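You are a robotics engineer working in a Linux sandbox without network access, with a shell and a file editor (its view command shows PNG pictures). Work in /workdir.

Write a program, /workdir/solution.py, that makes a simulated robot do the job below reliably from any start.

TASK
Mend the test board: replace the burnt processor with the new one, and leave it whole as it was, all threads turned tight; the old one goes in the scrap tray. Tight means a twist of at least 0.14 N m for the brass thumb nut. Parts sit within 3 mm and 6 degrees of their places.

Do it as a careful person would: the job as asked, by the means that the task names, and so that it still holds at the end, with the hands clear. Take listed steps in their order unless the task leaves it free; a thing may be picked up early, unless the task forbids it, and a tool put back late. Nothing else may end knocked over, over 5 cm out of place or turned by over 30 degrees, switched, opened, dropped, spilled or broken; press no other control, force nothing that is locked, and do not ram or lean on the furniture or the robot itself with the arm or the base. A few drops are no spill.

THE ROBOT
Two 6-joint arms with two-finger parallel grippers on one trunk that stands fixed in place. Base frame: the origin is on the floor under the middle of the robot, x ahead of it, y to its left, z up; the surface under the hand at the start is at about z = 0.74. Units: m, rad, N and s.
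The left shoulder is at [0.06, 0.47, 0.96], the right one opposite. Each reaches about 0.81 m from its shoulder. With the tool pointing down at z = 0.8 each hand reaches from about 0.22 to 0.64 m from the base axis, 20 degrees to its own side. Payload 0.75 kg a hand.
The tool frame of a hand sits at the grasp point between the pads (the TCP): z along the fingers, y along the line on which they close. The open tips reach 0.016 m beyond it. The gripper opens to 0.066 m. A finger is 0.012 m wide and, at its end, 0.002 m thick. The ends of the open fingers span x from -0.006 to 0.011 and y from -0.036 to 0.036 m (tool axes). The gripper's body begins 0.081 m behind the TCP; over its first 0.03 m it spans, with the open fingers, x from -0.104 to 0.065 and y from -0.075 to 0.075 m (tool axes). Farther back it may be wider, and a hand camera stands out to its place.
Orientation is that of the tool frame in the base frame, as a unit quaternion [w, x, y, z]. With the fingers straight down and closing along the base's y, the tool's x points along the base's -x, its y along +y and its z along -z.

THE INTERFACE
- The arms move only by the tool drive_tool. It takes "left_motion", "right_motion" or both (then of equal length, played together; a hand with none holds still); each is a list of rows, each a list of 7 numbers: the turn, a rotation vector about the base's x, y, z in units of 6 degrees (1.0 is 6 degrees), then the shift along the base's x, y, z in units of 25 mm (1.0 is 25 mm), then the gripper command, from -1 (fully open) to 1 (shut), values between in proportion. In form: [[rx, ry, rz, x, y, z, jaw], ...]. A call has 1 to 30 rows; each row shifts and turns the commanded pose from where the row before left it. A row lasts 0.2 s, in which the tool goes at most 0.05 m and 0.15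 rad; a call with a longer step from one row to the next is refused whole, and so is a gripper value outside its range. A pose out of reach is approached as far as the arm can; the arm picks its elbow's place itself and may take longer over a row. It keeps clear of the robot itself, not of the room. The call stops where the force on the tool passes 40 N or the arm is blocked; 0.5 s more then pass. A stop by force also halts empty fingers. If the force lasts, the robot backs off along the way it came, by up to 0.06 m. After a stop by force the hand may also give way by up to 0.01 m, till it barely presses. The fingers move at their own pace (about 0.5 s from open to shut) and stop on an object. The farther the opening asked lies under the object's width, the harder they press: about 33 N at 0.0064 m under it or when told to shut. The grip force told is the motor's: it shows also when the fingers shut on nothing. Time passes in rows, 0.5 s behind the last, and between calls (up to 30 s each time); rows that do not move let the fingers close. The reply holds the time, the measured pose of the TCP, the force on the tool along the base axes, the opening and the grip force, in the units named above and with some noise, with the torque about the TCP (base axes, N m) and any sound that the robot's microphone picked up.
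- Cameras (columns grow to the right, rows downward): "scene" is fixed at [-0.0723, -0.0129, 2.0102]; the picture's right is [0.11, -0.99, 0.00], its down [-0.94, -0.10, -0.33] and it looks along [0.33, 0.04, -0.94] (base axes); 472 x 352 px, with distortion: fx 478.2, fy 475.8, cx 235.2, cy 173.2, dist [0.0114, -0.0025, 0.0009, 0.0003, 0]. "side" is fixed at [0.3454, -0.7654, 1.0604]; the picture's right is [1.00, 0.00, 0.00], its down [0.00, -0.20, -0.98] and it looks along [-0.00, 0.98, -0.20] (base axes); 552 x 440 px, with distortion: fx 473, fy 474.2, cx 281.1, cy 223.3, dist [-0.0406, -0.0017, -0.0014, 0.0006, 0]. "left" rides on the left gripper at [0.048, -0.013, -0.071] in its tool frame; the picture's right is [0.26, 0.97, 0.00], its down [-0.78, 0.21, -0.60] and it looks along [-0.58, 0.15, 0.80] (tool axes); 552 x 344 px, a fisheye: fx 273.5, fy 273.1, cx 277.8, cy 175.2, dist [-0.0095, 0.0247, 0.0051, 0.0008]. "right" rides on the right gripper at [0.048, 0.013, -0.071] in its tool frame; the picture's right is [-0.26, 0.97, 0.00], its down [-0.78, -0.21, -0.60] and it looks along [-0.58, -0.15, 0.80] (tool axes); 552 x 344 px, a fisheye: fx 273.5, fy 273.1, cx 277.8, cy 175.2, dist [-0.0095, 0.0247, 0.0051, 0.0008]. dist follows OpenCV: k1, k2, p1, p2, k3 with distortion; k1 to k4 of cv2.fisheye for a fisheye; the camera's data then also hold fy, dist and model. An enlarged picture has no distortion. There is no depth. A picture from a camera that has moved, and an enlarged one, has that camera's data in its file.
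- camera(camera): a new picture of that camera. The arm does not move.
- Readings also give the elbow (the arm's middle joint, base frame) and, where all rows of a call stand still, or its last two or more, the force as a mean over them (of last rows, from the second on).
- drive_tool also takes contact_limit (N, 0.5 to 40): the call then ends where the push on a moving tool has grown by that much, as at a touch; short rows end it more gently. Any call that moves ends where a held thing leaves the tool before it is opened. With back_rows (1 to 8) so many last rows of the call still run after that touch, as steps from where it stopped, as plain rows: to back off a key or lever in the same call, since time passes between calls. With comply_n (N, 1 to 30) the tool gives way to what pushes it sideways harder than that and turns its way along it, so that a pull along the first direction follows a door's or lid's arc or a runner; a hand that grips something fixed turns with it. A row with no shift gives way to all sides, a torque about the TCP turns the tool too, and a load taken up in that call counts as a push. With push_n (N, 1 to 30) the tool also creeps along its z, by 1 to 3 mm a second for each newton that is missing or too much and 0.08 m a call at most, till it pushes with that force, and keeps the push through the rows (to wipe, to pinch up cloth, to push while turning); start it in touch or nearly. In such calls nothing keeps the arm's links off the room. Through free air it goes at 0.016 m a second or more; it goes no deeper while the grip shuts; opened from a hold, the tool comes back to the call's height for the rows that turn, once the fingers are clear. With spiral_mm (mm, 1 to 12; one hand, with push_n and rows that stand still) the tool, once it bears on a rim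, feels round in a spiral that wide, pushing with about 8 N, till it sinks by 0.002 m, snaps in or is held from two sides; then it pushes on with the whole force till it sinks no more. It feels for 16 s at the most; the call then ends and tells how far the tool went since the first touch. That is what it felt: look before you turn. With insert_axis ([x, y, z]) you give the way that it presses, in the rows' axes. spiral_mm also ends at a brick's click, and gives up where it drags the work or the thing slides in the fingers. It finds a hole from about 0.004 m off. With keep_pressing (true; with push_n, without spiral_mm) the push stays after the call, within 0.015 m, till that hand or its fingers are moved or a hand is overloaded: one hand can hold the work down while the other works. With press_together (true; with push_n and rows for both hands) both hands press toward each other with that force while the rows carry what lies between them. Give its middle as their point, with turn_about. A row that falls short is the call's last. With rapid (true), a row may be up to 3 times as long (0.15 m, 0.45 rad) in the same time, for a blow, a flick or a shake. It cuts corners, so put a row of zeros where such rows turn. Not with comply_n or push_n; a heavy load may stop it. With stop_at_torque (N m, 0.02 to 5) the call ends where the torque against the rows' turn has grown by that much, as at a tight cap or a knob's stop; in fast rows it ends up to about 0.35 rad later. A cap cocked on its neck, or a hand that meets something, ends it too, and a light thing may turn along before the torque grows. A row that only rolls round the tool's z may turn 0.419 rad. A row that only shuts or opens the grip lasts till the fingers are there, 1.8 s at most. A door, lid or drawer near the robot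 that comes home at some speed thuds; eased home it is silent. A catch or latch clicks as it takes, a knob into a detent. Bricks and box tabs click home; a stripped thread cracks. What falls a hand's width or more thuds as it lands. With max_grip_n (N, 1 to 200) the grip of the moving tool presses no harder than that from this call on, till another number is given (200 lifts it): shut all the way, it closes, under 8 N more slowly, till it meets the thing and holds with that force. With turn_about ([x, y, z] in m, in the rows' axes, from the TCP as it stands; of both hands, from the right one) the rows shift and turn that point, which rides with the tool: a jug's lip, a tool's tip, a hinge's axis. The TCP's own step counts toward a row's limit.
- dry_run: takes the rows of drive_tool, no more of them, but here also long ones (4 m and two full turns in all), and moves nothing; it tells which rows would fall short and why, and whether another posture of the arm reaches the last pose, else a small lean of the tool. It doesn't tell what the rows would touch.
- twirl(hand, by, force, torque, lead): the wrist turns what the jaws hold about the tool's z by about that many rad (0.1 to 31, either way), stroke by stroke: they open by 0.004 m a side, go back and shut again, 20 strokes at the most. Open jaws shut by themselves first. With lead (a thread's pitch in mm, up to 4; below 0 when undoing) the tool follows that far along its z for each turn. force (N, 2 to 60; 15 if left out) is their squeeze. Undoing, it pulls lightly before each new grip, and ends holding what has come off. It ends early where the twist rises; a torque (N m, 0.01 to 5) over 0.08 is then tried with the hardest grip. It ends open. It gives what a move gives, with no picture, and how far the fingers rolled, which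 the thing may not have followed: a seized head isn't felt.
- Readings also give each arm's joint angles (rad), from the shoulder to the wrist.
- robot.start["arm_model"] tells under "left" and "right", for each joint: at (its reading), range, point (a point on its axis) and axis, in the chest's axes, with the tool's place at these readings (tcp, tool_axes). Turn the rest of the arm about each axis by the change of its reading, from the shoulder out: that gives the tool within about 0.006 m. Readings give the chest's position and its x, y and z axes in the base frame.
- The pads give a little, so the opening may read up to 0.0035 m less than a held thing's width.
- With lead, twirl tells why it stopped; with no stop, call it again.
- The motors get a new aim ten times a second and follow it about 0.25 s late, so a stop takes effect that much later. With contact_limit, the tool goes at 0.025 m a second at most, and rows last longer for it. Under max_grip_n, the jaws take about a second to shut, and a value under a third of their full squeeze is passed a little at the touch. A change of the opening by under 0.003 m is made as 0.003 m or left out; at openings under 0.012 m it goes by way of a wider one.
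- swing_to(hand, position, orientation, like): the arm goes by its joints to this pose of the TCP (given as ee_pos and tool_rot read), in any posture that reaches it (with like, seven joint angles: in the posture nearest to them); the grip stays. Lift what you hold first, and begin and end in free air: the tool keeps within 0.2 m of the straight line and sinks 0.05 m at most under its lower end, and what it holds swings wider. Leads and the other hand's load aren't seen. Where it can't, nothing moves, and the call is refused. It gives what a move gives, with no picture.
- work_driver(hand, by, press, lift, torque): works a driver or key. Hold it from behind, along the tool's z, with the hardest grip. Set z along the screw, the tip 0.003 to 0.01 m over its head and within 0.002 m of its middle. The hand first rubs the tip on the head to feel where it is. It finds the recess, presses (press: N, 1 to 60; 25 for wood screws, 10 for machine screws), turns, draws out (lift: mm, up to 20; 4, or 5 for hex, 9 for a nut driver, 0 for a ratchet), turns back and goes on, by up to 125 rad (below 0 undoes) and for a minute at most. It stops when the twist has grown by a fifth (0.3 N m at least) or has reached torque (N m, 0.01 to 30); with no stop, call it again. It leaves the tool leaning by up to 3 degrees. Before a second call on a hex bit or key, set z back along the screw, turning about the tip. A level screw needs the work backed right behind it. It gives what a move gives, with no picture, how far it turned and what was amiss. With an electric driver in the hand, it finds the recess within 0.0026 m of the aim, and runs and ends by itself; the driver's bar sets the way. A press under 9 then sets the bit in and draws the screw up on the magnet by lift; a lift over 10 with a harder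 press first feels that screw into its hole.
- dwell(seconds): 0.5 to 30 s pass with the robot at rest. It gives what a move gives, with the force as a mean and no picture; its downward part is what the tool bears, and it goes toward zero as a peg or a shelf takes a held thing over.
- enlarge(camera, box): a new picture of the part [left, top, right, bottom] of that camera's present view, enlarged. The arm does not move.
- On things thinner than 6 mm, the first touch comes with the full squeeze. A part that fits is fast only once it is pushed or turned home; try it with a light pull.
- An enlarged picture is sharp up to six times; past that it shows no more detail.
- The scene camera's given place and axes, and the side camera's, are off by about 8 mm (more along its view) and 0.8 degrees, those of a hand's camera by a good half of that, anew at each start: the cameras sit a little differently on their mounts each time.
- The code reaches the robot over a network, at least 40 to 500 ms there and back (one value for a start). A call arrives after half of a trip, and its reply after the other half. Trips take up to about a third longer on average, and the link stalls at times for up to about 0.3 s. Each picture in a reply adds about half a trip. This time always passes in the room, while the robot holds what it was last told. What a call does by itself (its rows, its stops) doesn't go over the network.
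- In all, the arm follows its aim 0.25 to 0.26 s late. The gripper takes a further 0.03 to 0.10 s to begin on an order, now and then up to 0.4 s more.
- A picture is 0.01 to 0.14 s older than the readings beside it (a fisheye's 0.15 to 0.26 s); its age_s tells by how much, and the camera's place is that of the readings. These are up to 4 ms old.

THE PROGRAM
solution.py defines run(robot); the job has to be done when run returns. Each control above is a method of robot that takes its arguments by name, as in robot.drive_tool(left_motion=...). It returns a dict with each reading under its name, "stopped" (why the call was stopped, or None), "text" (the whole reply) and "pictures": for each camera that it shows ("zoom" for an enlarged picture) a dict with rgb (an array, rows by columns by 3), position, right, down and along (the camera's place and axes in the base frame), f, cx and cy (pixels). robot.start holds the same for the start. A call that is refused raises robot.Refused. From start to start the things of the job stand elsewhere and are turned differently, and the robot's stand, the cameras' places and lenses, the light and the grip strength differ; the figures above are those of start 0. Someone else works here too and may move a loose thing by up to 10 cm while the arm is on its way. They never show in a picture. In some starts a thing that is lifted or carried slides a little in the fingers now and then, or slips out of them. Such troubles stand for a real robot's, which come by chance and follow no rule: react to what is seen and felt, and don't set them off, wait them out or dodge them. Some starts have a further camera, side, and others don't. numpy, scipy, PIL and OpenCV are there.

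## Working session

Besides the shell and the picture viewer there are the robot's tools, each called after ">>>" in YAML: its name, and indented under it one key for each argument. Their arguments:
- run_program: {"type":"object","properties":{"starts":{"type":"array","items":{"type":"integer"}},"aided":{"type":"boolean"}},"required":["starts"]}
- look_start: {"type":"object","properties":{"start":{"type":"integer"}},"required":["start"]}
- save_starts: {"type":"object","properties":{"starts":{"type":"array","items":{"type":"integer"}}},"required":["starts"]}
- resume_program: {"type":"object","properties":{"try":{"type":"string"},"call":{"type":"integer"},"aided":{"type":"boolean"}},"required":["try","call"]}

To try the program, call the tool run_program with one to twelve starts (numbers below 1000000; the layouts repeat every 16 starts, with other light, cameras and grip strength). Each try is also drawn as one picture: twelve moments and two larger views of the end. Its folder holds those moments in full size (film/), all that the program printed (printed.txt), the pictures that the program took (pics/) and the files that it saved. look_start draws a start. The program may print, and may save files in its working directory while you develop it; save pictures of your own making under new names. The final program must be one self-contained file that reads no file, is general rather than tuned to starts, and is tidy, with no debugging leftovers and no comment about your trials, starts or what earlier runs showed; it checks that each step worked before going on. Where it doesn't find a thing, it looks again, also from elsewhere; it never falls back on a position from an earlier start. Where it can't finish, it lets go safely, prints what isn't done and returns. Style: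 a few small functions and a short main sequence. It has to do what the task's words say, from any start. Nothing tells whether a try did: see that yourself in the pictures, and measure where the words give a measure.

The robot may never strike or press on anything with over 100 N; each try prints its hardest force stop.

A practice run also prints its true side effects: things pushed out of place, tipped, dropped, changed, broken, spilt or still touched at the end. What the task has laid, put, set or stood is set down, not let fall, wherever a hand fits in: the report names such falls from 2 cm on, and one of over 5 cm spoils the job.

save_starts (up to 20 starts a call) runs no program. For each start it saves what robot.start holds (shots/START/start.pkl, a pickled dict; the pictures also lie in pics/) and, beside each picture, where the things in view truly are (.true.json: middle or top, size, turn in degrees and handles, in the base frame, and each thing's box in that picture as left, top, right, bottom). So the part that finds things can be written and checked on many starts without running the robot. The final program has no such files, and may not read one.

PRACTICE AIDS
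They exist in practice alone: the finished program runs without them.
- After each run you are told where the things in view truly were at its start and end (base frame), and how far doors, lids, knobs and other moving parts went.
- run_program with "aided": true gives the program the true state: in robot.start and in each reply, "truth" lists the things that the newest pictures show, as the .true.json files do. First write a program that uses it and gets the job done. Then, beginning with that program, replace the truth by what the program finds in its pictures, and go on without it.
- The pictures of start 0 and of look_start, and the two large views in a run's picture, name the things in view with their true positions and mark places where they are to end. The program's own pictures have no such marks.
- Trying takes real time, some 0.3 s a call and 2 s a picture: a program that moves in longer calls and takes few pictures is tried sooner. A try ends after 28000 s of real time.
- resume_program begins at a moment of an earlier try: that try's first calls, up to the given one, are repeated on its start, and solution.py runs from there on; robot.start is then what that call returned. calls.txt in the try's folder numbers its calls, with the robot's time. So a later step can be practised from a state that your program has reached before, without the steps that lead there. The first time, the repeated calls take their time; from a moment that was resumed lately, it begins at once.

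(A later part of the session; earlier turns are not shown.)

```bash
cd /workdir && grep -n "" runs/081_start289/trace.txt | sed -n '/step 21/,$p' | cut -c1-210 | head -90; cat /tmp/q2.py | head -30; cat tools/pics.py
```

```text
172: 558 ==== step 21
173: 559 find: scrap tray [  12.6 -176.     0. ] y23.8 t0.0 T:(12,-176,0 y114 t0)
174: 560 find: left nut [-148.9   81.4   28.4] y59.7 t180.0 T:(-146,80,0 y254 t180) (-69,-212,0 y171 t0)
175: 561 turning_place: left [-127.  123.    0.] y30.0 t0.0
176: 562 find: scrap tray [  12.5 -176.1    0. ] y23.7 t0.0 T:(12,-176,0 y114 t0)
177: 563 find: left nut [-148.9   81.4   28.4] y59.7 t180.0 T:(-146,80,0 y254 t180) (-69,-212,0 y171 t0)
178: 569 fit: left nut [-146.9   80.4   21.8] y59.1 t179.8 d[ 3.1 -0.6 -6.5] m0.98 of 1 T:(-146,80,0 y254 t180) (-69,-212,0 y171 t0)
179: 575 fit: left nut [-146.9   80.5   22.2] y58.7 t179.9 d[0.  0.1 0.3] m1.00 of 1 T:(-146,80,0 y254 t180) (-69,-212,0 y171 t0)
180: 595 sink: 0.4,0.0,28.6 0.3,0.5,25.9 -0.3,0.6,24.2 -0.5,0.5,21.0 -0.6,0.3,19.0 1.4,-1.4,17.6 0.5,-0.7,16.3 -0.5,0.2,14.3 -1.3,1.0,12.5 -0.6,1.2,10.2 1.7,-0.9,8.7 2.0,-1.1,6.6 0.8,0.2,5.1 -0.3,0.3,2.4 -0.3,0
181: 595 lower: l [-144.5   79.2   16.1] y-31.3 t179.8 F[-4.2  5.  25.6] w34.4 g0.2 off [-0.2  0.3 -3.1]
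182: 597 close_on: l [-141.4   83.4   16.4] y-30.4 t179.9 F[-1.   6.3 19. ] w20.1 g33.1
183: 599 fit: left nut [-145.3   86.    51.7] y58.7 t177.3 d[-1.3  0.8  3.2] m0.79 of 15 T:(-143,85,27 y255 t179) (-69,-212,0 y171 t0)
184: 599 check_hold: [ 4.8  0.  -9. ] tilt [-2.7  0.2]
185: 604 fit: left nut [-126.5  123.8   52.8] y29.8 t179.6 d[ 0.1 -0.1 -0.3] m0.79 of 15 T:(-125,123,27 y226 t178) (-69,-212,0 y171 t0)
186: 604 check_hold: [ 4.7  0.1 -8.7] tilt [-2.9  0.4]
187: 606 fit: left nut [-127.2  123.5   32.3] y29.6 t179.7 d[-0.  -0.1 -0.1] m0.78 of 15 T:(-126,122,7 y226 t178) (-69,-212,0 y171 t0)
188: 606 check_hold: [ 4.6 -0.  -8.6] tilt [-2.8  0.7]
189: 612 sink: -0.4,0.5,10.8 -0.1,1.1,9.1 0.4,-0.4,7.2 0.2,-0.2,6.5 0.3,-0.2,6.3 0.4,-0.2,6.3 F26.9
190: 612 lower: l [-124.5  119.2   16.5] y-59.0 t177.3 F[-6.1  3.5 26.9] w20.1 g32.8 off [ 0.4 -0.2  0.3]
191: 622 fit: left nut [-126.8  122.1   22.3] y29.8 t179.8 d[ 1.   1.2 -2.9] m0.99 of 1 T:(-126,122,0 y227 t180) (-69,-212,0 y171 t0)
192: 632 fit: left nut [-126.   122.2   23. ] y29.7 t179.5 d[0.8 0.1 0.6] m0.89 of 1 T:(-126,122,0 y227 t180) (-69,-212,0 y171 t0)
193: 651 sink: 1.9,0.3,29.3 0.8,0.6,27.0 -0.7,-0.1,25.7 0.2,0.2,23.9 -0.7,0.1,22.1 0.0,0.3,19.8 0.5,-0.6,17.8 0.1,-1.0,16.0 -0.0,0.4,13.7 0.3,0.6,11.6 -1.1,-0.0,10.6 0.1,-0.4,8.0 0.8,-0.1,5.9 -0.4,-0.1,4.2 -0.2
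194: 651 lower: l [-118.8  126.4   14.7] y29.7 t142.1 F[ 8.5  2.1 17.3] w33.8 g0.2 off [-0.9 -0.4 -1.1]
195: 653 close_on: l [-118.5  126.    14.8] y30.2 t142.3 F[ 5.4 -0.4 10.5] w20.1 g33.0
196: 655 fit: left nut [-126.1  122.6   46.5] y29.6 t174.7 d[ 0.1  0.3 -1.5] m0.64 of 15 T:(-126,122,25 y226 t180) (-69,-212,0 y171 t0)
197: 655 check_hold: [10.5  0.3 -0.4] tilt [-30.8  -0.1]
198: 660 locate: FAILED
199: 661 fit: left nut [-113.1  130.9   39.2] y-150.1 t94.0 d[ 0.7  1.1 -0. ] m0.42 of 15 T:(-123,125,24 y30 t91) (-69,-212,0 y171 t0)
200: 661 check_hold: [11.3 -0.3 -1.2] tilt [-32.7  -0.1]
201: 663 fit: left nut [-113.6  130.    19.2] y-150.2 t96.5 d[ 0.1 -0.2  0.1] m0.40 of 15 T:(-123,124,3 y31 t93) (-69,-212,0 y171 t0)
202: 663 check_hold: [11.2 -0.1 -1.3] tilt [-32.3   0.1]
203: 668 sink: 1.4,-0.2,8.8 1.7,-0.2,7.6 1.4,-0.0,6.5 1.5,-0.1,6.5 1.4,-0.1,6.4 F12.8
204: 668 lower: l [-120.1  125.8   21. ] y-149.9 t130.6 F[-5.3  2.4 12.8] w20.1 g33.1 off [ 1.4 -0.1  0.4]
205: 675 find: scrap tray [  12.6 -176.1    0. ] y23.7 t0.0 T:(12,-176,0 y114 t0)
206: 676 find: left nut [-111.5  129.6   11.1] y-149.9 t90.0 T:(-122,123,-4 y30 t90) (-69,-212,0 y171 t0)
207: 682 fit: left nut [-113.8  127.4   16. ] y-150.4 t91.7 d[-3.  -1.6  4.8] m0.71 of 5 T:(-122,123,-4 y30 t90) (-69,-212,0 y171 t0)
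208: 693 fit: FAIL left nut [-113.8  127.4   16. ] y-150.4 t91.7 d[ 0.  0. -0.] m0.00 of 1 T:(-194,89,-4 y-65 t90) (-69,-212,0 y171 t0)
209: 693 #### RECOVER the left nut is not as it should be
210: 701 find: scrap tray [  12.6 -176.     0. ] y23.8 t0.0 T:(12,-176,0 y114 t0)
211: 704 find: left nut [-200.2   99.6   10.8] y-60.4 t90.0 T:(-194,89,-4 y-65 t90) (-69,-212,0 y171 t0)
212: 705 turning_place: left [-148.  102.    0.] y45.0 t0.0
213: 706 find: scrap tray [  12.5 -176.1    0. ] y23.8 t0.0 T:(12,-176,0 y114 t0)
214: 707 find: left nut [-198.4   98.6   10.8] y-60.4 t90.0 T:(-194,89,-4 y-65 t90) (-69,-212,0 y171 t0)
215: 713 fit: left nut [-200.4  100.    17. ] y-64.0 t87.1 d[0.5 0.5 6.3] m0.72 of 5 T:(-194,89,-4 y-65 t90) (-69,-212,0 y171 t0)
216: 718 locate: FAILED
217: 719 fit: left nut [-199.2   97.9   15.1] y-64.4 t87.3 d[ 1.1 -2.1 -2. ] m0.77 of 1 T:(-194,89,-4 y-65 t90) (-69,-212,0 y171 t0)
218: 727 trim: 8 calls, miss [ 0.1 -0.6  0.4]
219: 736 sink: -0.6,-0.8,28.1 0.1,0.4,25.6 0.1,-0.1,23.4 0.3,-0.7,22.3 0.2,-0.6,22.3 0.2,-0.5,22.2 0.1,-0.4,22.1 0.0,-0.4,22.0 0.0,-0.3,22.0 F3.3
220: 736    xx lower: something is in the way at the left nut
221: 736 #### RECOVER something is in the way at the left nut
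222: 744 find: scrap tray [  12.5 -176.     0. ] y23.6 t0.0 T:(12,-176,0 y114 t0)
223: 745 find: left nut [-200.1  100.4   15.5] y-64.4 t90.0 T:(-194,89,-4 y-65 t90) (-69,-212,0 y171 t0)
224: 746 turning_place: left [-148.  102.    0.] y45.0 t0.0
225: 747 find: scrap tray [  12.6 -176.     0. ] y23.9 t0.0 T:(12,-176,0 y114 t0)
226: 748 find: left nut [-200.1  100.3   15.5] y-64.4 t90.0 T:(-194,89,-4 y-65 t90) (-69,-212,0 y171 t0)
227: 754 fit: left nut [-199.8   97.8   15.4] y-64.7 t89.2 d[ 1.7 -0.9 -0.1] m0.75 of 5 T:(-194,89,-4 y-65 t90) (-69,-212,0 y171 t0)
228: 760 fit: left nut [-200.1   97.5   14.4] y-63.9 t90.9 d[-0.3 -0.3 -1. ] m0.73 of 1 T:(-194,89,-4 y-65 t90) (-69,-212,0 y171 t0)
229: 768 trim: 8 calls, miss [ 0.1 -0.2 -0.2]
230: 785 sink: 0.6,-0.8,25.9 0.8,-1.1,25.5 0.7,-1.0,25.5 0.6,-0.9,25.4 0.6,-0.8,25.3 0.6,-0.7,25.3 0.5,-0.7,25.2 -0.5,0.3,23.4 -1.3,1.0,21.7 -0.2,0.2,19.4 2.3,-2.4,18.3 1.8,-1.2,16.3 1.3,-0.6,15.6 1.1,-0.4,15.2
231: 785    xx lower: something is in the way at the left nut
232: 785 #### RECOVER something is in the way at the left nut
233: 793 find: scrap tray [  12.6 -176.1    0. ] y23.9 t0.0 T:(12,-176,0 y114 t0)
234: 794 find: left nut [-198.3   99.7   14.1] y-63.9 t90.0 T:(-194,89,-4 y-65 t90) (-69,-212,0 y171 t0)
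235: 795 turning_place: left [-148.  102.    0.] y45.0 t0.0
236: 796 find: scrap tray [  12.5 -176.     0. ] y23.8 t0.0 T:(12,-176,0 y114 t0)
237: 797 find: left nut [-199.9  100.    14.1] y-63.9 t90.0 T:(-194,89,-4 y-65 t90) (-69,-212,0 y171 t0)
238: 803 fit: left nut [-199.8   99.7   15.4] y-64.8 t87.9 d[-1.   0.1  1.3] m0.73 of 5 T:(-194,89,-4 y-65 t90) (-69,-212,0 y171 t0)
239: 808 locate: FAILED
240: 813 locate: FAILED
241: 814 fit: left nut [-197.9   96.7   13.5] y-64.5 t88.6 d[ 1.9 -3.  -1.9] m0.53 of 1 T:(-194,89,-4 y-65 t90) (-69,-212,0 y171 t0)
242: 830    !! [drive_tool] None left hand out of reach, approached as far as the arm can=row 1 (row 1: the arm would meet the robot's body; short by 0.003 m and 0.0 rad)
243: 831    !! [drive_tool] None left hand out of reach, approached as far as the arm can=row 1 (row 1: the arm would meet the robot's body; short by 0.003 m and 0.0 rad)
244: 833 sink: 0.5,-0.4,28.8 0.3,-0.4,27.7 -0.5,0.0,25.6 0.2,0.6,24.1 0.5,0.3,21.7 0.1,-0.2,19.5 0.1,-0.1,17.7 -0.2,-0.2,15.3 -0.3,-0.1,15.2 -0.4,0.1,14.9 -0.3,0.1,14.7 -0.4,0.2,14.6 -0.5,0.3,14.5 -0.5,0.3,14.4
245: 833    xx lower: something is in the way at the left nut
246: 833 #### RECOVER something is in the way at the left nut
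247: 841 find: scrap tray [  12.6 -176.     0. ] y23.9 t0.0 T:(12,-176,0 y114 t0)
248: 842 find: left nut [-199.7  100.1   13.7] y-64.5 t90.0 T:(-194,89,-4 y-65 t90) (-69,-212,0 y171 t0)
249: 843 turning_place: left [-148.  102.    0.] y45.0 t0.0
250: 844 find: scrap tray [  12.6 -176.1    0. ] y23.6 t0.0 T:(12,-176,0 y114 t0)
251: 845 find: left nut [-199.8  100.2   13.7] y-64.5 t90.0 T:(-194,89,-4 y-65 t90) (-69,-212,0 y171 t0)
252: 851 fit: left nut [-199.9   99.5   15.9] y-64.7 t87.8 d[ 0.7 -0.6  2.2] m0.74 of 5 T:(-194,89,-4 y-65 t90) (-69,-212,0 y171 t0)
253: 857 fit: left nut [-199.2   98.3   14.2] y-64.6 t87.9 d[ 0.7 -1.2 -1.7] m0.80 of 1 T:(-194,89,-4 y-65 t90) (-69,-212,0 y171 t0)
254: 871 sink: 0.8,-0.9,27.0 1.2,0.5,23.3 1.2,0.5,23.0 0.0,1.9,21.6 -0.3,0.1,18.6 -0.6,-0.1,16.5 -0.5,-0.2,16.1 -0.7,-0.1,16.0 -1.0,-0.1,16.0 -1.1,-0.1,15.9 -1.2,0.0,15.9 -1.3,0.1,15.8 F4.7
255: 871    xx lower: something is in the way at the left nut
256: 871 #### RECOVER something is in the way at the left nut
257: 879 find: scrap tray [  12.5 -176.1    0. ] y23.7 t0.0 T:(12,-176,0 y114 t0)
258: 880 find: left nut [-199.8  100.3   14.5] y-64.6 t90.0 T:(-194,89,-4 y-65 t90) (-69,-212,0 y171 t0)
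259: 881 turning_place: left [-148.  102.    0.] y45.0 t0.0
260: 882 find: scrap tray [  12.6 -176.1    0. ] y23.8 t0.0 T:(12,-176,0 y114 t0)
261: 883 find: left nut [-199.9  100.2   14.5] y-64.6 t90.0 T:(-194,89,-4 y-65 t90) (-69,-212,0 y171 t0)
import sys; sys.path.insert(0,'/tmp')
import pickle,numpy as np
np.set_printoptions(precision=2,suppress=True,linewidth=200)
def dump(run,a,b,side='left',k=0):
    L=pickle.load(open(f'runs/{run}/log.pkl','rb'))
    print(run)
    for n,name,kw,r in L:
        if a<=n<=b and 'time' in r:
            rows=kw.get(side+'_motion'); s=np.sum(rows,0)[3:6]*25 if rows else None
            print(n,name,round(r.get('time',0),1),len(rows) if rows else '',s,np.array(r.get(side+'_ee_pos',[0]*3))*1000,r.get(side+'_force'),r.get(side+'_torque'),r.get(side+'_grip_width'),[ (t['centre'],t['yaw'],t['tilt']) for t in r.get('truth',[]) if 'nut' in t['name']][k:k+1])
dump(sys.argv[1],int(sys.argv[2]),int(sys.argv[3]),*sys.argv[4:5],*[int(a) for a in sys.argv[5:]])
import sys
exec(open('/workdir/tools/devlib.py').read())
ims=[]; S=int(os.environ.get('S',330))
for a in sys.argv[1:]:
    if 'start' in a: r=Replay(a,0); continue
    k=min(r.files,key=lambda m:abs(m-int(a))); im=pic(r.files[k])['rgb']; im=cv2.resize(im,None,fx=S/max(im.shape),fy=S/max(im.shape),interpolation=cv2.INTER_AREA); cv2.putText(im,str(k),(3,14),0,.5,(0,255,0)); ims.append(im)
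show(ims,int(os.environ.get('C',4)))
```

```bash
cd /workdir && sed -n '262,330p' runs/081_start289/trace.txt | cut -c1-230; grep -n "PLATFORM\|COLUMN" src/a_base.py src/b_view.py; sed -n '/^def gripper/,/^def /p' src/a_base.py src/b_view.py
```

```text
 890 fit: left nut [-197.6   99.2   15.7] y-63.7 t86.5 d[ 0.1 -1.8  1.2] m0.73 of 5 T:(-194,89,-4 y-65 t90) (-69,-212,0 y171 t0)
 893    !! [drive_tool] None left hand out of reach, approached as far as the arm can=row 5 (row 5: the arm would meet the robot's body; short by 0.005 m and 0.0 rad)
 896 fit: left nut [-197.9   99.8   14.9] y-63.5 t86.8 d[-0.2  0.6 -0.9] m0.57 of 1 T:(-194,89,-4 y-65 t90) (-69,-212,0 y171 t0)
 912    !! [drive_tool] None left hand out of reach, approached as far as the arm can=row 1 (row 1: the arm would meet the robot's body; short by 0.005 m and 0.017 rad)
 916    !! [drive_tool] None left hand out of reach, approached as far as the arm can=row 1 (row 1: the arm would meet the robot's body; short by 0.005 m and 0.017 rad)
 921 trim: 25 calls, miss [ 0.7 -2.1  5.1]
 927    !! [drive_tool] None left hand out of reach, approached as far as the arm can=row 1 (row 1: the arm would meet the robot's body; short by 0.003 m and 0.017 rad)
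 935    !! [drive_tool] None left hand out of reach, approached as far as the arm can=row 1 (row 1: the arm would meet the robot's body; short by 0.003 m and 0.017 rad)
 935 sink: 2.2,-5.0,34.2 1.3,-3.9,31.5 1.6,-2.2,30.2 1.4,-2.0,30.1 1.3,-1.9,30.0 1.1,-1.8,29.9 1.1,-1.7,29.9 0.2,-0.6,28.2 0.3,-1.4,26.8 -0.1,-0.7,25.0 -0.3,-0.5,24.3 -0.2,-0.7,24.4 -0.1,-0.8,24.5 0.0,-0.9,24.4 F1.7
 935    xx lower: something is in the way at the left nut
 935 #### RECOVER something is in the way at the left nut
 942 find: scrap tray [  12.5 -176.1    0. ] y23.7 t0.0 T:(12,-176,0 y114 t0)
 943 find: left nut [-198.5  100.    15.3] y-63.5 t90.0 T:(-194,89,-4 y-65 t90) (-69,-212,0 y171 t0)
 944 turning_place: left [-148.  102.    0.] y45.0 t0.0
 945 find: scrap tray [  12.6 -176.1    0. ] y23.9 t0.0 T:(12,-176,0 y114 t0)
 946 find: left nut [-200.2  100.4   15.3] y-63.5 t90.0 T:(-194,89,-4 y-65 t90) (-69,-212,0 y171 t0)
 953 fit: left nut [-197.5   99.3   15.7] y-63.3 t85.8 d[ 0.  -2.   0.4] m0.74 of 5 T:(-194,89,-4 y-65 t90) (-69,-212,0 y171 t0)
 958 locate: FAILED
 964 fit: left nut [-195.9   99.9   12.3] y-62.3 t86.6 d[ 1.6  0.7 -3.5] m0.60 of 1 T:(-194,89,-4 y-65 t90) (-69,-212,0 y171 t0)
 980 sink: 0.3,8.6,17.1 -0.8,3.6,16.2 -2.2,4.3,13.9 -1.6,0.5,13.3 -2.3,0.7,11.6 -0.9,-0.0,8.9 -0.1,0.8,6.4 0.0,0.5,4.5 0.2,-0.0,3.1 -0.4,0.0,1.5 -0.3,0.4,-0.5 F8.2
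 980 lower: l [-189.9   87.7   19.2] y-152.1 t150.5 F[3.7 1.8 8.2] w34.2 g0.3 off [-2.6 -1.2 -5.5]
 982 close_on: l [-191.3   91.3   18.6] y-151.2 t150.1 F[-0.1  4.6 12.8] w20.3 g33.1
 984 fit: left nut [-195.   103.    38.7] y-61.9 t87.4 d[1.7 1.8 0.4] m0.56 of 15 T:(-195,91,21 y-63 t90) (-69,-212,0 y171 t0)
 984 check_hold: [  4.8 -11.2   3.4] tilt [-0.4 57.3]
 986    !! [drive_tool] None left hand out of reach, approached as far as the arm can=row 13 (row 13: the arm would meet the robot's body; short by 0.008 m and 0.017 rad)
 986 #### RECOVER it found no way there; nothing moved
 986 Traceback (most recent call last):
  File "solution.py", line 1731, in persist
    step()
    ~~~~^^
  File "solution.py", line 1911, in <lambda>
    ok = job.persist(lambda: right(job, part, hand)); job.clear_view(); job.robot.camera(camera='scene'); tr('#### END', ok, true_of(part.name))
                             ~~~~~^^^^^^^^^^^^^^^^^
  File "solution.py", line 1903, in right
    if part.tipping(): job.stand_up(part, hand)
                       ~~~~~~~~~~~~^^^^^^^^^^^^
  File "solution.py", line 1676, in stand_up
    hand.park(part.laid(place))
    ~~~~~~~~~^^^^^^^^^^^^^^^^^^
  File "solution.py", line 1334, in park
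    self.carry_to(target)
    ~~~~~~~~~~~~~^^^^^^^^
  File "solution.py", line 1317, in carry_to
    self.convey(self.resting(place, BAR_TOP))
    ~~~~~~~~~~~^^^^^^^^^^^^^^^^^^^^^^^^^^^^^^
  File "solution.py", line 1311, in convey
    self.settle()
    ~~~~~~~~~~~^^
  File "solution.py", line 543, in settle
    self.swing(self.lead(self.joints))
    ~~~~~~~~~~^^^^^^^^^^^^^^^^^^^^^^^^
  File "solution.py", line 536, in swing
    self.read(self.robot.swing_to(hand=self.side, position=pose[:3, 3].tolist(),
              ~~~~~~~~~~~~~~~~~~~^^^^^^^^^^^^^^^^^^^^^^^^^^^^^^^^^^^^^^^^^^^^^^^
                                  orientation=np.roll(Rotation.from_matrix(pose[:3, :3]).as_quat(), 1).tolist(),
                                  ^^^^^^^^^^^^^^^^^^^^^^^^^^^^^^^^^^^^^^^^^^^^^^^^^^^^^^^^^^^^^^^^^^^^^^^^^^^^^^
                                  like=np.insert(aim * self.mirror, 2, 0).tolist()))
                                  ^^^^^^^^^^^^^^^^^^^^^^^^^^^^^^^^^^^^^^^^^^^^^^^^^
  File "solution.py", line 1783, in call
    r = getattr(s._r, name)(**kw); s.n += 1; s.note(r)
           ~~~~~~~~~~~~^^
Refused: it found no way there; nothing moved

 988    !! [drive_tool] None left hand out of reach, approached as far as the arm can=row 3 (row 3: the arm would meet the robot's body; short by 0.009 m and 0.122 rad)
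 988 #### RECOVER it found no way there; nothing moved
src/a_base.py:29:PLATFORM_FRONT, PLATFORM_TOP, COLUMN = 0.172, 0.832, 0.085
src/b_view.py:229:        return carry(inv(self.base), places)[..., 0] - PLATFORM_FRONT
def gripper(width):
    """Points on the outer edges of the gripper in the tool frame: fingers, rail, motor, camera and its box."""
    half = width / 2 / MM
    edges = [[(x, half + 2, 16), (4 * x, half + 27, -55), (3 * x, 76, -80), (3 * x, 76, -100), (4 * x, 30, -200)]
             for x in (-7, 7)] + [[(50, 25, -70), (66, 25, -85), (25, 25, -105)],
                                  [(-60, 20, -118), (-97, 20, -98), (-110, 20, -120)]]
    points = np.concatenate([np.linspace(a, b, 6) for edge in edges for a, b in zip(edge, edge[1:])])
    return np.r_[points, points * (1, -1, 1)] * MM


# ---------------------------------------------------------------- pictures

class View:
    """A picture with its lens and its camera's pose."""

    def __init__(self, picture, gain=1.0):
        self.rgb = np.float32(picture["rgb"] * np.where(picture["rgb"] > 252, np.maximum(gain, 1), gain))
        self.focus = np.array([picture["f"], picture.get("fy", picture["f"])])
        self.centre = np.array([picture["cx"], picture["cy"]])
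        self.model = picture.get("model")
        self.dist = picture.get("dist")
        self.pose = frame_of_axes(picture["position"], [picture[a] for a in ("right", "down", "along")])

    def project(self, points, pose=None):
        pose = self.pose if pose is None else pose
        local = (np.asarray(points) - pose[:3, 3]) @ pose[:3, :3]
        k = self.dist
        if self.model == "fisheye":
            radius = norm(local[..., :2], axis=-1, keepdims=True) + 1e-12
            angle = np.arctan2(radius, local[..., 2:])
            flat = local[..., :2] / radius * angle * np.polyval([k[3], k[2], k[1], k[0], 1], angle ** 2)
        else:
            flat = local[..., :2] / np.maximum(local[..., 2:], 1e-4)
            if self.model:
                flat = flat * np.polyval([k[1], k[0], 1], (flat ** 2).sum(-1, keepdims=True))
        return flat * self.focus + self.centre

    def scaled(self, factor):
        view = copy(self)
        view.rgb = cv2.resize(self.rgb, None, fx=factor, fy=factor, interpolation=cv2.INTER_AREA)
        view.focus, view.centre = self.focus * factor, (self.centre + 0.5) * factor - 0.5
        return view

    def box_round(self, points):
        pixels = self.project(points)
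        size = self.rgb.shape[1::-1]
        low = np.clip(pixels.min(0), 0, np.subtract(size, 40))
        return [int(v) for v in (*low, *np.clip(pixels.max(0), low + 40, size))]

    def silhouette(self, bodies):
        """The pixels that convex bodies cover."""
        mask = np.zeros(self.rgb.shape[:2], np.uint8)
        for corners in bodies:
            pixels = np.rint(self.project(corners)).clip(-3000, 3000).astype(np.int32)
            cv2.fillConvexPoly(mask, cv2.convexHull(pixels), 1)
        return mask

    def without(self, mask):
        view = copy(self)
        view.rgb = np.where(mask[..., None], np.float32(np.nan), self.rgb)
        return view

    def flatten(self, grid):
        """The picture as it would lie on a grid of places; black where it shows nothing."""
        pixels = np.clip(self.project(grid), -9, 9999).astype(np.float32)
        return cv2.remap(self.rgb, pixels, None, cv2.INTER_CUBIC)

    def balance(self):
        """The gains that take the colour cast out, by the grey mat round the board."""
        places = grid(upright(0, 0, TABLE), 0.125, 2 * MM)
        colours = self.flatten(places)
        grey = np.median(colours[(abs(places[..., :2]).max(-1) > 0.1) & colours.any(-1)], 0)
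        return grey[1] / grey * (0.96, 1, 1.02)


def grid(pose, half, step):
```

```bash
cd /workdir && cat src/a_base.py; sed -n '/^class Bench/,$p' src/b_view.py
```

```text
"""Replace the burnt processor of the test board.

All places are given in the board's frame: the origin lies under the middle of the socket,
x runs from the memory slots to the ports, y along the clamp bar, and z is the base's height.
The hand cameras track the print on the circuit board, which tells where the hands truly are.
"""
from collections import Counter
from contextlib import suppress
from copy import copy
from itertools import cycle, product

import cv2
import numpy as np
from numpy.linalg import inv, norm
from scipy.ndimage import map_coordinates
from scipy.optimize import least_squares
from scipy.spatial.transform import Rotation

MM = 0.001
DEG = np.pi / 180
TABLE = 0.740
PCB = 0.754
PCB_SIDE = 0.170
TIP = 0.016
OPEN = 0.066
STROKE = 2.9
UP = np.array([0.0, 0, 1])
WORKPLACE = np.array([0.38, 0.1, TABLE])  # this and the robot's own measures are in the base frame
PLATFORM_FRONT, PLATFORM_TOP, COLUMN = 0.172, 0.832, 0.085


class Trouble(Exception):
    """A step that did not work."""


# ---------------------------------------------------------------- geometry

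def frame(place=(0, 0, 0), turn=(0, 0, 0)):
    pose = np.eye(4)
    pose[:3, :3] = cv2.Rodrigues(np.array(turn, float))[0]
    pose[:3, 3] = place
    return pose


def frame_of_axes(place, axes):
    return frame(place, Rotation.from_matrix(np.transpose(axes)).as_rotvec())


def upright(x, y, z, yaw=0.0):
    return frame((x, y, z), (0, 0, yaw))


def downward(x, y, z, yaw=0.0):
    """The tool with its fingers straight down; at yaw 0 they close along y."""
    return upright(x, y, z, yaw) @ np.diag([-1.0, 1, -1, 1])


def nudged(pose, shift=(0, 0, 0), turn=(0, 0, 0)):
    """The pose shifted, and turned about its own origin, along the fixed axes."""
    moved = frame(turn=turn) @ pose
    moved[:3, 3] = pose[:3, 3] + shift
    return moved


def raised(pose, height, way=UP):
    return nudged(pose, way / way[2] * height)


def at_height(pose, height, way=UP):
    return raised(pose, height - pose[2, 3], way)


def apart(one, other):
    """How far two poses lie apart, seen from above."""
    return norm(one[:2, 3] - other[:2, 3])


def tilt_of(pose):
    return np.arccos(np.clip(pose[2, 2], -1, 1))


def gap(goal, pose):
    """The turn and the shift that lead from pose to goal."""
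    turn = Rotation.from_matrix(goal[:3, :3] @ pose[:3, :3].T).as_rotvec()
    return np.r_[turn, goal[:3, 3] - pose[:3, 3]]


def carry(pose, points):
    return np.asarray(points) @ pose[:3, :3].T + pose[:3, 3]


def yaw_of(pose):
    return np.arctan2(-pose[0, 1], pose[1, 1])


def wrapped(angle, period=2 * np.pi):
    return (angle + period / 2) % period - period / 2


def cuboid(length, width, low, high):
    return np.array([[x * length / 2, y * width / 2, z]
                     for z in (high, low) for x, y in ((1, 1), (-1, 1), (-1, -1), (1, -1))])


def cylinder(radius, low, high):
    angles = np.arange(24) * 15 * DEG
    return np.array([[radius * np.cos(a), radius * np.sin(a), z] for z in (high, low) for a in angles])


def overlap(moving, fixed, margin):
    """How far some convex solids must be raised to pass over others, with a margin sideways."""
    def plan(corners, rim):
        return cv2.convexHull(np.float32(corners[:, None, :2] + cuboid(rim, rim, 0, 0)[:4, :2]).reshape(-1, 2) / MM)

    tops = [(plan(corners, 2 * margin), corners[:, 2].max()) for corners in fixed]
    bottoms = [(plan(corners, 0), corners[:, 2].min()) for corners in moving]
    return max(top - bottom for one, top in tops for other, bottom in bottoms
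               if cv2.intersectConvexConvex(one, other)[0] > 0)


def finger(width, side, length=0.02):
    """The corners of the end of a finger in the tool frame."""
    tip = np.array([[x, y, 16] for x in (-1.5, 8.5) for y in (0, 1.6)]) * MM
    back = np.array([[x, y, -4] for x in (-8.5, 12.4) for y in (1.9, 10.6)]) * MM
    return (np.r_[tip, tip + (back - tip) * length / 0.02] + (0, width / 2, 0)) * (1, side, 1)


def gripper(width):
    """Points on the outer edges of the gripper in the tool frame: fingers, rail, motor, camera and its box."""
    half = width / 2 / MM
    edges = [[(x, half + 2, 16), (4 * x, half + 27, -55), (3 * x, 76, -80), (3 * x, 76, -100), (4 * x, 30, -200)]
             for x in (-7, 7)] + [[(50, 25, -70), (66, 25, -85), (25, 25, -105)],
                                  [(-60, 20, -118), (-97, 20, -98), (-110, 20, -120)]]
    points = np.concatenate([np.linspace(a, b, 6) for edge in edges for a, b in zip(edge, edge[1:])])
    return np.r_[points, points * (1, -1, 1)] * MM


class Bench:
    """The fixed camera, tied to the board, the map of the board's print, and the loose parts."""

    def __init__(self, robot):
        self.robot = robot
        self.base = self.shift = np.eye(4)
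        self.overview = self.known = self.gain = None
        self.parts = []

    def map_board(self):
        self.overview = View(self.robot.camera(camera="scene")["pictures"]["scene"])
        self.base = self.shift = inv(self.outline_board())
        self.overview.pose = self.shift @ self.overview.pose
        self.gain = self.overview.balance()
        self.align()
        quarters = [self.zoom(carry(upright(x, y, PCB), cuboid(0.1, 0.1, 0, 0)))
                    for x in (-0.042, 0.042) for y in (-0.042, 0.042)]
        prints, seen = zip(*(print_of(view.flatten(MAP)) for view in quarters))
        self.known = (sum(prints) / np.maximum(sum(seen), 1)).astype(np.float32)

    def ahead(self, places):
        """How far places lie ahead of the robot's platform."""
        return carry(inv(self.base), places)[..., 0] - PLATFORM_FRONT

    def bears(self, pose):
        """Whether a place lies on the bench, between the platform and the things at the back."""
        return self.ahead(pose[:3, 3]) > 0 and pose[0, 3] < 0.15

    def zoom(self, points):
        reply = self.robot.enlarge(camera="scene", box=self.overview.box_round(points))
        view = View(reply["pictures"]["zoom"], self.gain)
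        view.pose = self.shift @ view.pose
        return view

    def outline_board(self):
        places = grid(upright(0.45, 0, PCB), 0.6, 2.5 * MM)
        reds = blobs(is_red(self.overview.flatten(places)), places, bridge=7)
        squares = [(abs(length - PCB_SIDE) + abs(width - PCB_SIDE) + 0.03 * (1 - fill), pose)
                   for pose, length, width, fill in reds]
        miss, pose = min(squares, key=lambda s: s[0], default=(1, None))
        if miss > 0.04:
            raise Trouble("the test board is not in sight")
        return upright(pose[0, 3], pose[1, 3], 0, wrapped(yaw_of(pose), np.pi / 2))

    def align(self):
        """Correct the camera's pose so that the circuit board's outline fits."""
        slab = cuboid(PCB_SIDE, PCB_SIDE, -1.6 * MM, 0)
        view = self.zoom(carry(upright(0, 0, PCB), slab * 1.12))

        def lying(x):
            return frame(x[:3] + (0, 0, PCB), x[3:])

        x, match = fit_outlines([blurred(redness(view.rgb), 0.8)], lambda x: [view.project(carry(lying(x), slab))],
                                np.array([0.01, 0.01, 0.02, 0.01, 0.01, 0.05]), (10, 5, 3, 2))
        if match < 0.6:
            raise Trouble("the outline of the test board is hidden")
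        correction = upright(0, 0, PCB) @ inv(lying(x))
        self.shift = correction @ self.shift
        self.overview.pose = correction @ self.overview.pose
```

```bash
cd /workdir && for d in runs/0[5-8]*_start*; do if [ -f $d/trace.txt ] && grep -q "==== step 12" $d/trace.txt; then a=$(grep -c "find: new processor.*t180" $d/trace.txt); b=$(grep -c "find: .* nut.* t180.0\|find: .* nut.* t90.0" $d/trace.txt); echo "$d chip:$a nut:$b"; fi; done | awk '{n++; if ($2!="chip:0") {c++; print}; if ($3!="nut:0") m++} END {print n, c, m}'; cat tools/turntest.py; cat src/z_dev.py | head -70
```

```text
61  8
import sys,time
exec(open('/workdir/tools/devlib.py').read())
def survey_of(run,job):
    F=sorted(glob.glob(f'/workdir/runs/{run}/pics/*_zoom.json'),key=lambda f:int(f.split('/')[-1].split('_')[0]))
    J=[(f,json.load(open(f))) for f in F]; J=[(f,j) for f,j in J if norm(np.array(j['position'])-carry(inv(job.bench.shift),job.bench.overview.pose[:3,3]))<.01]
    low=min(j['f'] for f,j in J); f=[f for f,j in J if j['f']<1.05*low][-1]
    return scene_view(job,f.replace('.json','.png'))
def setup(run,step=7):
    job=load_job(f'/workdir/runs/{run}/s{step}.pkl'); v=survey_of(run,job); job.clear_view=lambda:None; job.bench.zoom=lambda p:v
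    return job,v
if __name__=='__main__':
    for d in sorted(glob.glob('/workdir/runs/'+sys.argv[1]),key=lambda d:int(d.split('start')[1])%16):
        run=d.split('/')[-1]
        if not os.path.exists(d+'/s7.pkl'): continue
        job,v=setup(run); s=f"{run} L{int(run.split('start')[1])%16:2d}"
        for part,pose in ((job.nuts[0],STUDS[0]),(job.fresh,SOCKET))[:int(sys.argv[2])]:
            if part is job.fresh: job,v=setup(run,5); part=job.fresh
            t=time.time()
            try: h,p=job.turning_place(part,job.nearest_hand(pose)); s+=f' | {h.side[0]} {p[0,3]/MM:5.0f} {p[1,3]/MM:5.0f} y{yaw_of(p)/DEG:4.0f}'
            except Trouble: s+=' | NONE'+' '*15
            s+=f' {time.time()-t:4.1f}s'
        print(s,flush=True)


# ======== DEV ONLY
import pickle, time, traceback, functools
np.set_printoptions(precision=1, suppress=True, linewidth=200)
LOG = []; TR = open('trace.txt', 'w'); VIEWS = []; R = [None]
def tr(*a): print(f'{R[0].n:4d}', *a, file=TR, flush=True)
class Spy:
    def __init__(s, robot):
        s._r = robot; s.start = robot.start; s.Refused = robot.Refused; s.n = 0; s.truth = {}; R[0] = s; s.note(robot.start)
    def note(s, r):
        for i, t in enumerate(r.get('truth') or []):
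            if 'centre' in t: s.truth.setdefault(t['name'], []); s.truth[t['name']] = [u for u in r['truth'] if u['name'] == t['name']]
    def __getattr__(s, name):
        def call(**kw):
            r = getattr(s._r, name)(**kw); s.n += 1; s.note(r)
            extra = [f'{k}={v}' for k, v in r.items() if k not in ('text', 'truth', 'pictures', 'time', 'taken', 'stopped') and not k.startswith(('left_', 'right_', 'chest', 'left joints', 'right joints')) and 'times' not in k and not k.startswith(('stops so', 'stopped in'))]
            if r.get('stopped') or extra: tr(f'   !! [{name}] {str(r.get("stopped"))[:90]}', *extra)
            LOG.append((s.n, name, kw, {k: v for k, v in r.items() if k != 'pictures'}))
            return r
        return call
def pp(p): return f'{(p[:3,3]-(0,0,TABLE))/MM} y{yaw_of(p)/DEG:.1f} t{tilt_of(p)/DEG:.1f}'
def true_of(name):
    T = R[0].truth; key = {'left nut': 'brass thumb nut', 'right nut': 'brass thumb nut', 'finned block': 'finned aluminium block', 'clamp bar': 'black clamp bar'}.get(name, name)
    if key not in T or not ORIGIN: return ''
    return ' T:' + ' '.join(f"({(t['centre'][0]-ORIGIN[0])/MM:.0f},{(t['centre'][1]-ORIGIN[1])/MM:.0f},{(t['foot_top_z'][0]-TABLE)/MM:.0f} y{t['yaw']+90:.0f} t{t['tilt']})" for t in T[key])
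ORIGIN = []
def wrap(cls, name, after):
    f = getattr(cls, name)
    @functools.wraps(f)
    def g(self, *a, **k):
        try: r = f(self, *a, **k)
        except Trouble as t: tr(f'   xx {name}: {t}'); raise
        txt = after(self, r, *a, **k)
        if txt: tr(f'{name}:', txt)
        return r
    setattr(cls, name, g)
def st(h): return f'{h.side[0]} {pp(h.pose())} F{np.array(h.reply[h.side + "_force"])} w{h.width/MM:.1f} g{h.reply[h.side + "_grasp_force"]}'
def _fit(s, r, view, pose, *a):
    VIEWS.append(dict(n=R[0].n, name=s.name, view={**view.__dict__, 'rgb': view.rgb.clip(0, 255).astype(np.uint8)}, guess=pose, args=a, pose=r[0], match=r[1]))
wrap(Part, 'fit', _fit)
def _best(s, r, part, guesses, *a):
    L = [e for e in VIEWS if e['n'] == R[0].n]; e = [e for e in L if e['pose'] is r][0]
    VIEWS[-len(L):] = [dict(e, guess=guesses[0])]
    return f"{part.name} {pp(r)} d{gap(r, guesses[0])[3:]/MM} m{e['match']:.2f} of {len(L)}" + true_of(part.name)
_best_fit = Hand.best_fit
def best_fit(s, part, guesses, *a):
    try: r = _best_fit(s, part, guesses, *a)
    except Trouble: tr('fit: FAIL', _best(s, max((e for e in VIEWS if e['n'] == R[0].n), key=lambda e: e['match'])['pose'], part, guesses)); raise
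    tr('fit:', _best(s, r, part, guesses)); return r
Hand.best_fit = best_fit
wrap(Arm, 'locate', lambda s, r: None if r else 'FAILED')
_trim = Arm.trim
def trim(s, goal, *a):
    n = R[0].n; g = s.pose(s.solve(goal)); _trim(s, goal, *a)
    if R[0].n - n > 6: tr(f'trim: {R[0].n - n} calls, miss {gap(s.pose(), g)[3:]/MM}')
Arm.trim = trim
wrap(Arm, 'calibrate', lambda s, r: f'{s.side} {s.error[:6]/DEG} {s.error[6:12]/MM}')
wrap(Arm, 'roll', lambda s, r, *a, **k: f'q{s.joints[5]:.2f} lag {(s.joints[5]-s.aim[5])*1000:.0f} T{s.reply[s.side + "_torque"][2]} z{(s.pose()[2,3]-TABLE)/MM:.1f} w{s.width/MM:.1f}' if s.opening == 0 else None)
wrap(Hand, 'lower', lambda s, r, goal, *a: st(s) + f' off {gap(s.pose(), goal)[3:]/MM}')
wrap(Arm, 'drive', lambda s, r, *a, **k: SINK and SINK.append((s.pose()[:3, 3] - at_height(SINK[0], s.pose()[2, 3], WAY[0])[:3, 3] * (1, 1, 0) - SINK[0][:3, 3] * (0, 0, 1)) / MM)); WAY = [UP]
SINK = []; _sink = Arm.sink
def sink(s, goal, *a):
    WAY[0] = a[0] if a else UP; SINK[:] = [goal]; _sink(s, goal, *a); tr('sink:', *[f'{p[0]:.1f},{p[1]:.1f},{p[2]:.1f}' for p in SINK[1:]], f'F{s.reply[s.side + "_force"][2]}'); SINK[:] = []
Arm.sink = sink
wrap(Hand, 'close_on', lambda s, r, *a: st(s))
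wrap(Hand, 'comes_off', lambda s, r, n: f'{r} ' + st(s))
wrap(Hand, 'check_hold', lambda s, r: f'{s.hold[:3,3]/MM} tilt {s.hold[:2,2]/DEG}')
wrap(Bar, 'slide', lambda s, r, v, p: f'{r/MM:.1f} at {pp(p)}' + true_of('clamp bar'))
wrap(Job, 'find', lambda s, r, p, *a: f'{p.name} {pp(p.pose)}' + true_of(p.name))
```

```bash
cd /workdir && f() { awk -v a=$2 -v b=$3 '$1+0>=a && $1+0<=b' runs/081_start$1/trace.txt | grep -v "scrap tray\|sink:" | cut -c1-${4:-150}; }; echo 270; f 270 425 610; echo 284; f 284 615 670
```

```text
270
 429 lower: l [-102.4  145.4   16.2] y45.1 t179.5 F[-6.1  5.  14.3] w34.3 g0.7 off [ 1.2 -0.5 -2.7]
 431 close_on: l [-104.3  147.4   15.9] y45.1 t179.8 F[-5.2  3.7  8. ] w20.3 g33.3
 433 fit: left nut [-106.2  145.1   48.9] y-134.9 t179.7 d[-0.1  0.1 -0.1] m0.84 of 15 T:(-106,145,27 y111 t180) (-74,-135,0 y163 t0)
 433 check_hold: [ 3.5  0.2 -6. ] tilt [ 0.1 -0.3]
 439 fit: left nut [-145.3  144.6   50.5] y59.6 t179.2 d[ 0.   0.2 -0. ] m0.91 of 14 T:(-145,145,29 y-49 t180) (-74,-135,0 y163 t0)
 439 check_hold: [ 3.6  0.2 -5.9] tilt [-0.6 -0.2]
 441 fit: left nut [-147.1  143.    30.5] y60.1 t179.7 d[0.  0.1 0.2] m0.87 of 15 T:(-147,143,8 y-49 t179) (-74,-135,0 y163 t0)
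 441 check_hold: [ 3.7  0.1 -6.1] tilt [-0.6 -0.1]
 447 lower: l [-149.   140.2   15.7] y-120.2 t179.3 F[-3.   1.9 21.1] w20.3 g33.1 off [ 0.9 -0.7 -0.4]
 458 fit: left nut [-147.8  143.7   21.4] y59.6 t179.4 d[ 0.3  0.6 -0.3] m0.91 of 1 T:(-147,143,0 y-49 t180) (-74,-135,0 y163 t0)
 468 fit: left nut [-147.4  143.7   21.6] y59.9 t179.7 d[ 0.4 -0.   0.2] m0.85 of 1 T:(-147,143,0 y-49 t180) (-74,-135,0 y163 t0)
 488 lower: l [-141.4  152.3   14.2] y59.7 t143.4 F[-4.7 11.6 25.4] w32.4 g0.0 off [ 1.3  0.5 -0.3]
 490    !! [drive_tool] stopped in row 1 (left hand): the force on the tool passed its limit at 40 N (the readings
 491    xx drive: stopped in row 1 (left hand): the force on the tool passed its limit at 40 N (the readings are from after the stop); the commanded p
 491    xx close_on: stopped in row 1 (left hand): the force on the tool passed its limit at 40 N (the readings are from after the stop); the commande
 491 #### RECOVER stopped in row 1 (left hand): the force on the tool passed its limit at 40 N (the readings are from 
 499 find: left nut [-144.5  142.5   21.5] y59.9 t180.0 T:(-144,142,0 y-47 t180) (-74,-135,0 y163 t0)
 500 turning_place: left [-127.  102.    0.] y60.0 t0.0
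 502 find: left nut [-144.5  142.5   21.5] y59.9 t180.0 T:(-144,142,0 y-47 t180) (-74,-135,0 y163 t0)
 508 fit: left nut [-144.3  142.    21.8] y60.4 t179.7 d[ 0.9 -0.1  0.2] m0.98 of 1 T:(-144,142,0 y-47 t180) (-74,-135,0 y163 t0)
 514 fit: left nut [-144.1  142.    21.9] y60.2 t179.6 d[ 0.2 -0.1  0.1] m0.99 of 1 T:(-144,142,0 y-47 t180) (-74,-135,0 y163 t0)
 531 lower: l [-140.8  140.    16.1] y-29.8 t179.6 F[-3.4  5.5 18. ] w34.3 g0.4 off [ 0.7 -0.5 -2.8]
 533 close_on: l [-139.8  140.8   16. ] y-29.7 t179.8 F[-1.2  1.9  7.5] w20.3 g32.8
 535 fit: left nut [-142.4  142.4   49.2] y60.1 t179.5 d[ 0.2 -0.   0.2] m0.83 of 15 T:(-142,142,27 y-46 t180) (-74,-135,0 y163 t0)
 535 check_hold: [ 4.1  0.1 -6.1] tilt [-0.2  0. ]
 540 fit: left nut [-126.3  104.    48.2] y60.0 t179.8 d[ 0.2 -0.2 -0.5] m0.87 of 15 T:(-126,103,26 y-47 t180) (-74,-135,0 y163 t0)
 540 check_hold: [ 3.8  0.1 -5.6] tilt [-0.1  0.2]
 542 fit: left nut [-128.   101.9   28.6] y59.7 t179.9 d[0. 0. 0.] m0.84 of 15 T:(-128,101,7 y-47 t180) (-74,-135,0 y163 t0)
 542 check_hold: [ 3.8  0.1 -5.7] tilt [-0.1  0.2]
 547 lower: l [-123.2   99.9   16.6] y-30.0 t179.9 F[-0.8  1.8 13.1] w20.3 g32.6 off [ 0.5 -0.2  0.5]
 557 fit: left nut [-127.   101.3   21.9] y59.5 t179.8 d[ 0.3  0.9 -0.3] m0.97 of 1 T:(-126,101,0 y-47 t180) (-74,-135,0 y163 t0)
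 567 fit: left nut [-126.6  101.6   21.9] y59.5 t179.7 d[ 0.4  0.2 -0. ] m0.84 of 1 T:(-126,101,0 y-47 t180) (-74,-135,0 y163 t0)
 587 lower: l [-121.3  108.7   14.1] y59.2 t142.5 F[-3.8  6.6 14.7] w33.5 g0.0 off [ 0.6 -0.8 -0.7]
 589 close_on: l [-120.   108.4   14.2] y59.4 t142.5 F[-4.7  3.8  4.8] w20.3 g32.9
 591 fit: left nut [-124.2  100.8   47.6] y59.6 t174.5 d[ 0.2  0.6 -0.7] m1.00 of 1 T:(-124,100,27 y-46 t180) (-74,-135,0 y163 t0)
 591 check_hold: [11.   0.2 -0.3] tilt [-30.4   0.2]
 597 fit: FAIL left nut [-116.4  113.8   39.9] y-120.3 t93.1 d[0.6 1.8 0.3] m0.33 of 15 T:(-122,104,25 y61 t90) (-74,-135,0 y163 t0)
 597    xx check_hold: the left nut is not as it should be
 597 #### RECOVER the left nut is not as it should be
284
 621 fit: left nut [-125.6  142.9   24.4] y29.7 t178.9 d[1.2 0.  2.2] m0.96 of 1 T:(-126,142,0 y224 t180) (-69,-135,0 y159 t0)
 628 trim: 7 calls, miss [ 0.2 -0.4  0.5]
 645 lower: l [-119.   146.9   15. ] y29.7 t142.2 F[ 4.3  2.4 14.8] w33.6 g0.0 off [-1.3 -0.6 -2.1]
 647 close_on: l [-118.3  145.9   15. ] y30.1 t142.1 F[ 0.9 -0.5  6.7] w19.9 g33.1
 649 fit: left nut [-125.8  142.5   45.6] y29.7 t175.2 d[-0.3  0.1 -2.6] m0.77 of 15 T:(-126,142,24 y224 t180) (-69,-135,0 y159 t0)
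 649 check_hold: [10.5  0.3 -0.4] tilt [-31.5  -0.4]
 655 fit: FAIL left nut [-112.8  146.5   35.9] y-150.1 t86.3 d[-1.9 -1.5 -3.2] m0.38 of 15 T:(-127,139,23 y33 t92) (-69,-135,0 y159 t0)
 655    xx check_hold: the left nut is not as it should be
 655 #### RECOVER the left nut is not as it should be
```

```bash
cd /workdir && f() { awk -v a=$2 -v b=$3 '$1+0>=a && $1+0<=b' runs/081_start$1/trace.txt | grep -v "scrap tray\|sink:" | cut -c1-${4:-150}; }; echo 278; f 278 1176 1300
```

```text
278
1176 #### DROP right nut  T:(-57,141,0 y192 t0) (-169,-84,0 y-65 t180)
1176 ==== step 23
1178 find: right nut [-169.3  -84.     2. ] y105.1 t0.0 T:(-57,141,0 y192 t0) (-169,-84,0 y-65 t180)
1180 find: right nut [-169.3  -83.8    2. ] y105.1 t0.0 T:(-57,141,0 y192 t0) (-169,-84,0 y-65 t180)
1186 fit: right nut [-169.4  -84.5   21.7] y105.6 t179.8 d[-0.1  1.3 -1.3] m0.98 of 1 T:(-57,141,0 y192 t0) (-169,-84,0 y-65 t180)
1196 fit: right nut [-169.9  -84.3   22. ] y105.6 t179.7 d[-0.5  0.2  0.2] m1.00 of 1 T:(-57,141,0 y192 t0) (-169,-84,0 y-65 t180)
1204 trim: 8 calls, miss [ 0.2 -0.3 -1.9]
1218 lower: r [-168.7  -82.8   16.3] y60.4 t179.2 F[-3.1 -2.9 10.3] w34.1 g0.1 off [-0.3 -1.1 -2.6]
1219 close_on: r [-166.1  -84.    16.4] y60.1 t179.4 F[-2.  -5.2  8.4] w20.3 g33.0
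1219 #### RECOVER still over
1246 find: right nut [-165.8  -85.2    0.7] y105.7 t0.0 T:(-57,141,0 y192 t0) (-166,-85,0 y-72 t180)
1248 find: right nut [-166.   -85.2    0.7] y105.7 t0.0 T:(-57,141,0 y192 t0) (-166,-85,0 y-72 t180)
1254 fit: right nut [-166.2  -85.6   21.7] y105.4 t179.8 d[-0.2  1.  -0.1] m0.95 of 1 T:(-57,141,0 y192 t0) (-166,-85,0 y-72 t180)
1264 fit: right nut [-166.7  -85.    22.1] y105.5 t179.7 d[-0.5  0.6  0.4] m0.99 of 1 T:(-57,141,0 y192 t0) (-166,-85,0 y-72 t180)
1284 lower: r [-165.7  -82.6   16.5] y60.8 t179.7 F[-3.8 -5.6 13.8] w34.2 g0.5 off [-0.4 -0.1 -2.6]
1286 close_on: r [-165.4  -80.9   16.6] y61.0 t179.7 F[-1.2 -0.3  8.5] w20.2 g33.0
1286 #### RECOVER still over
```

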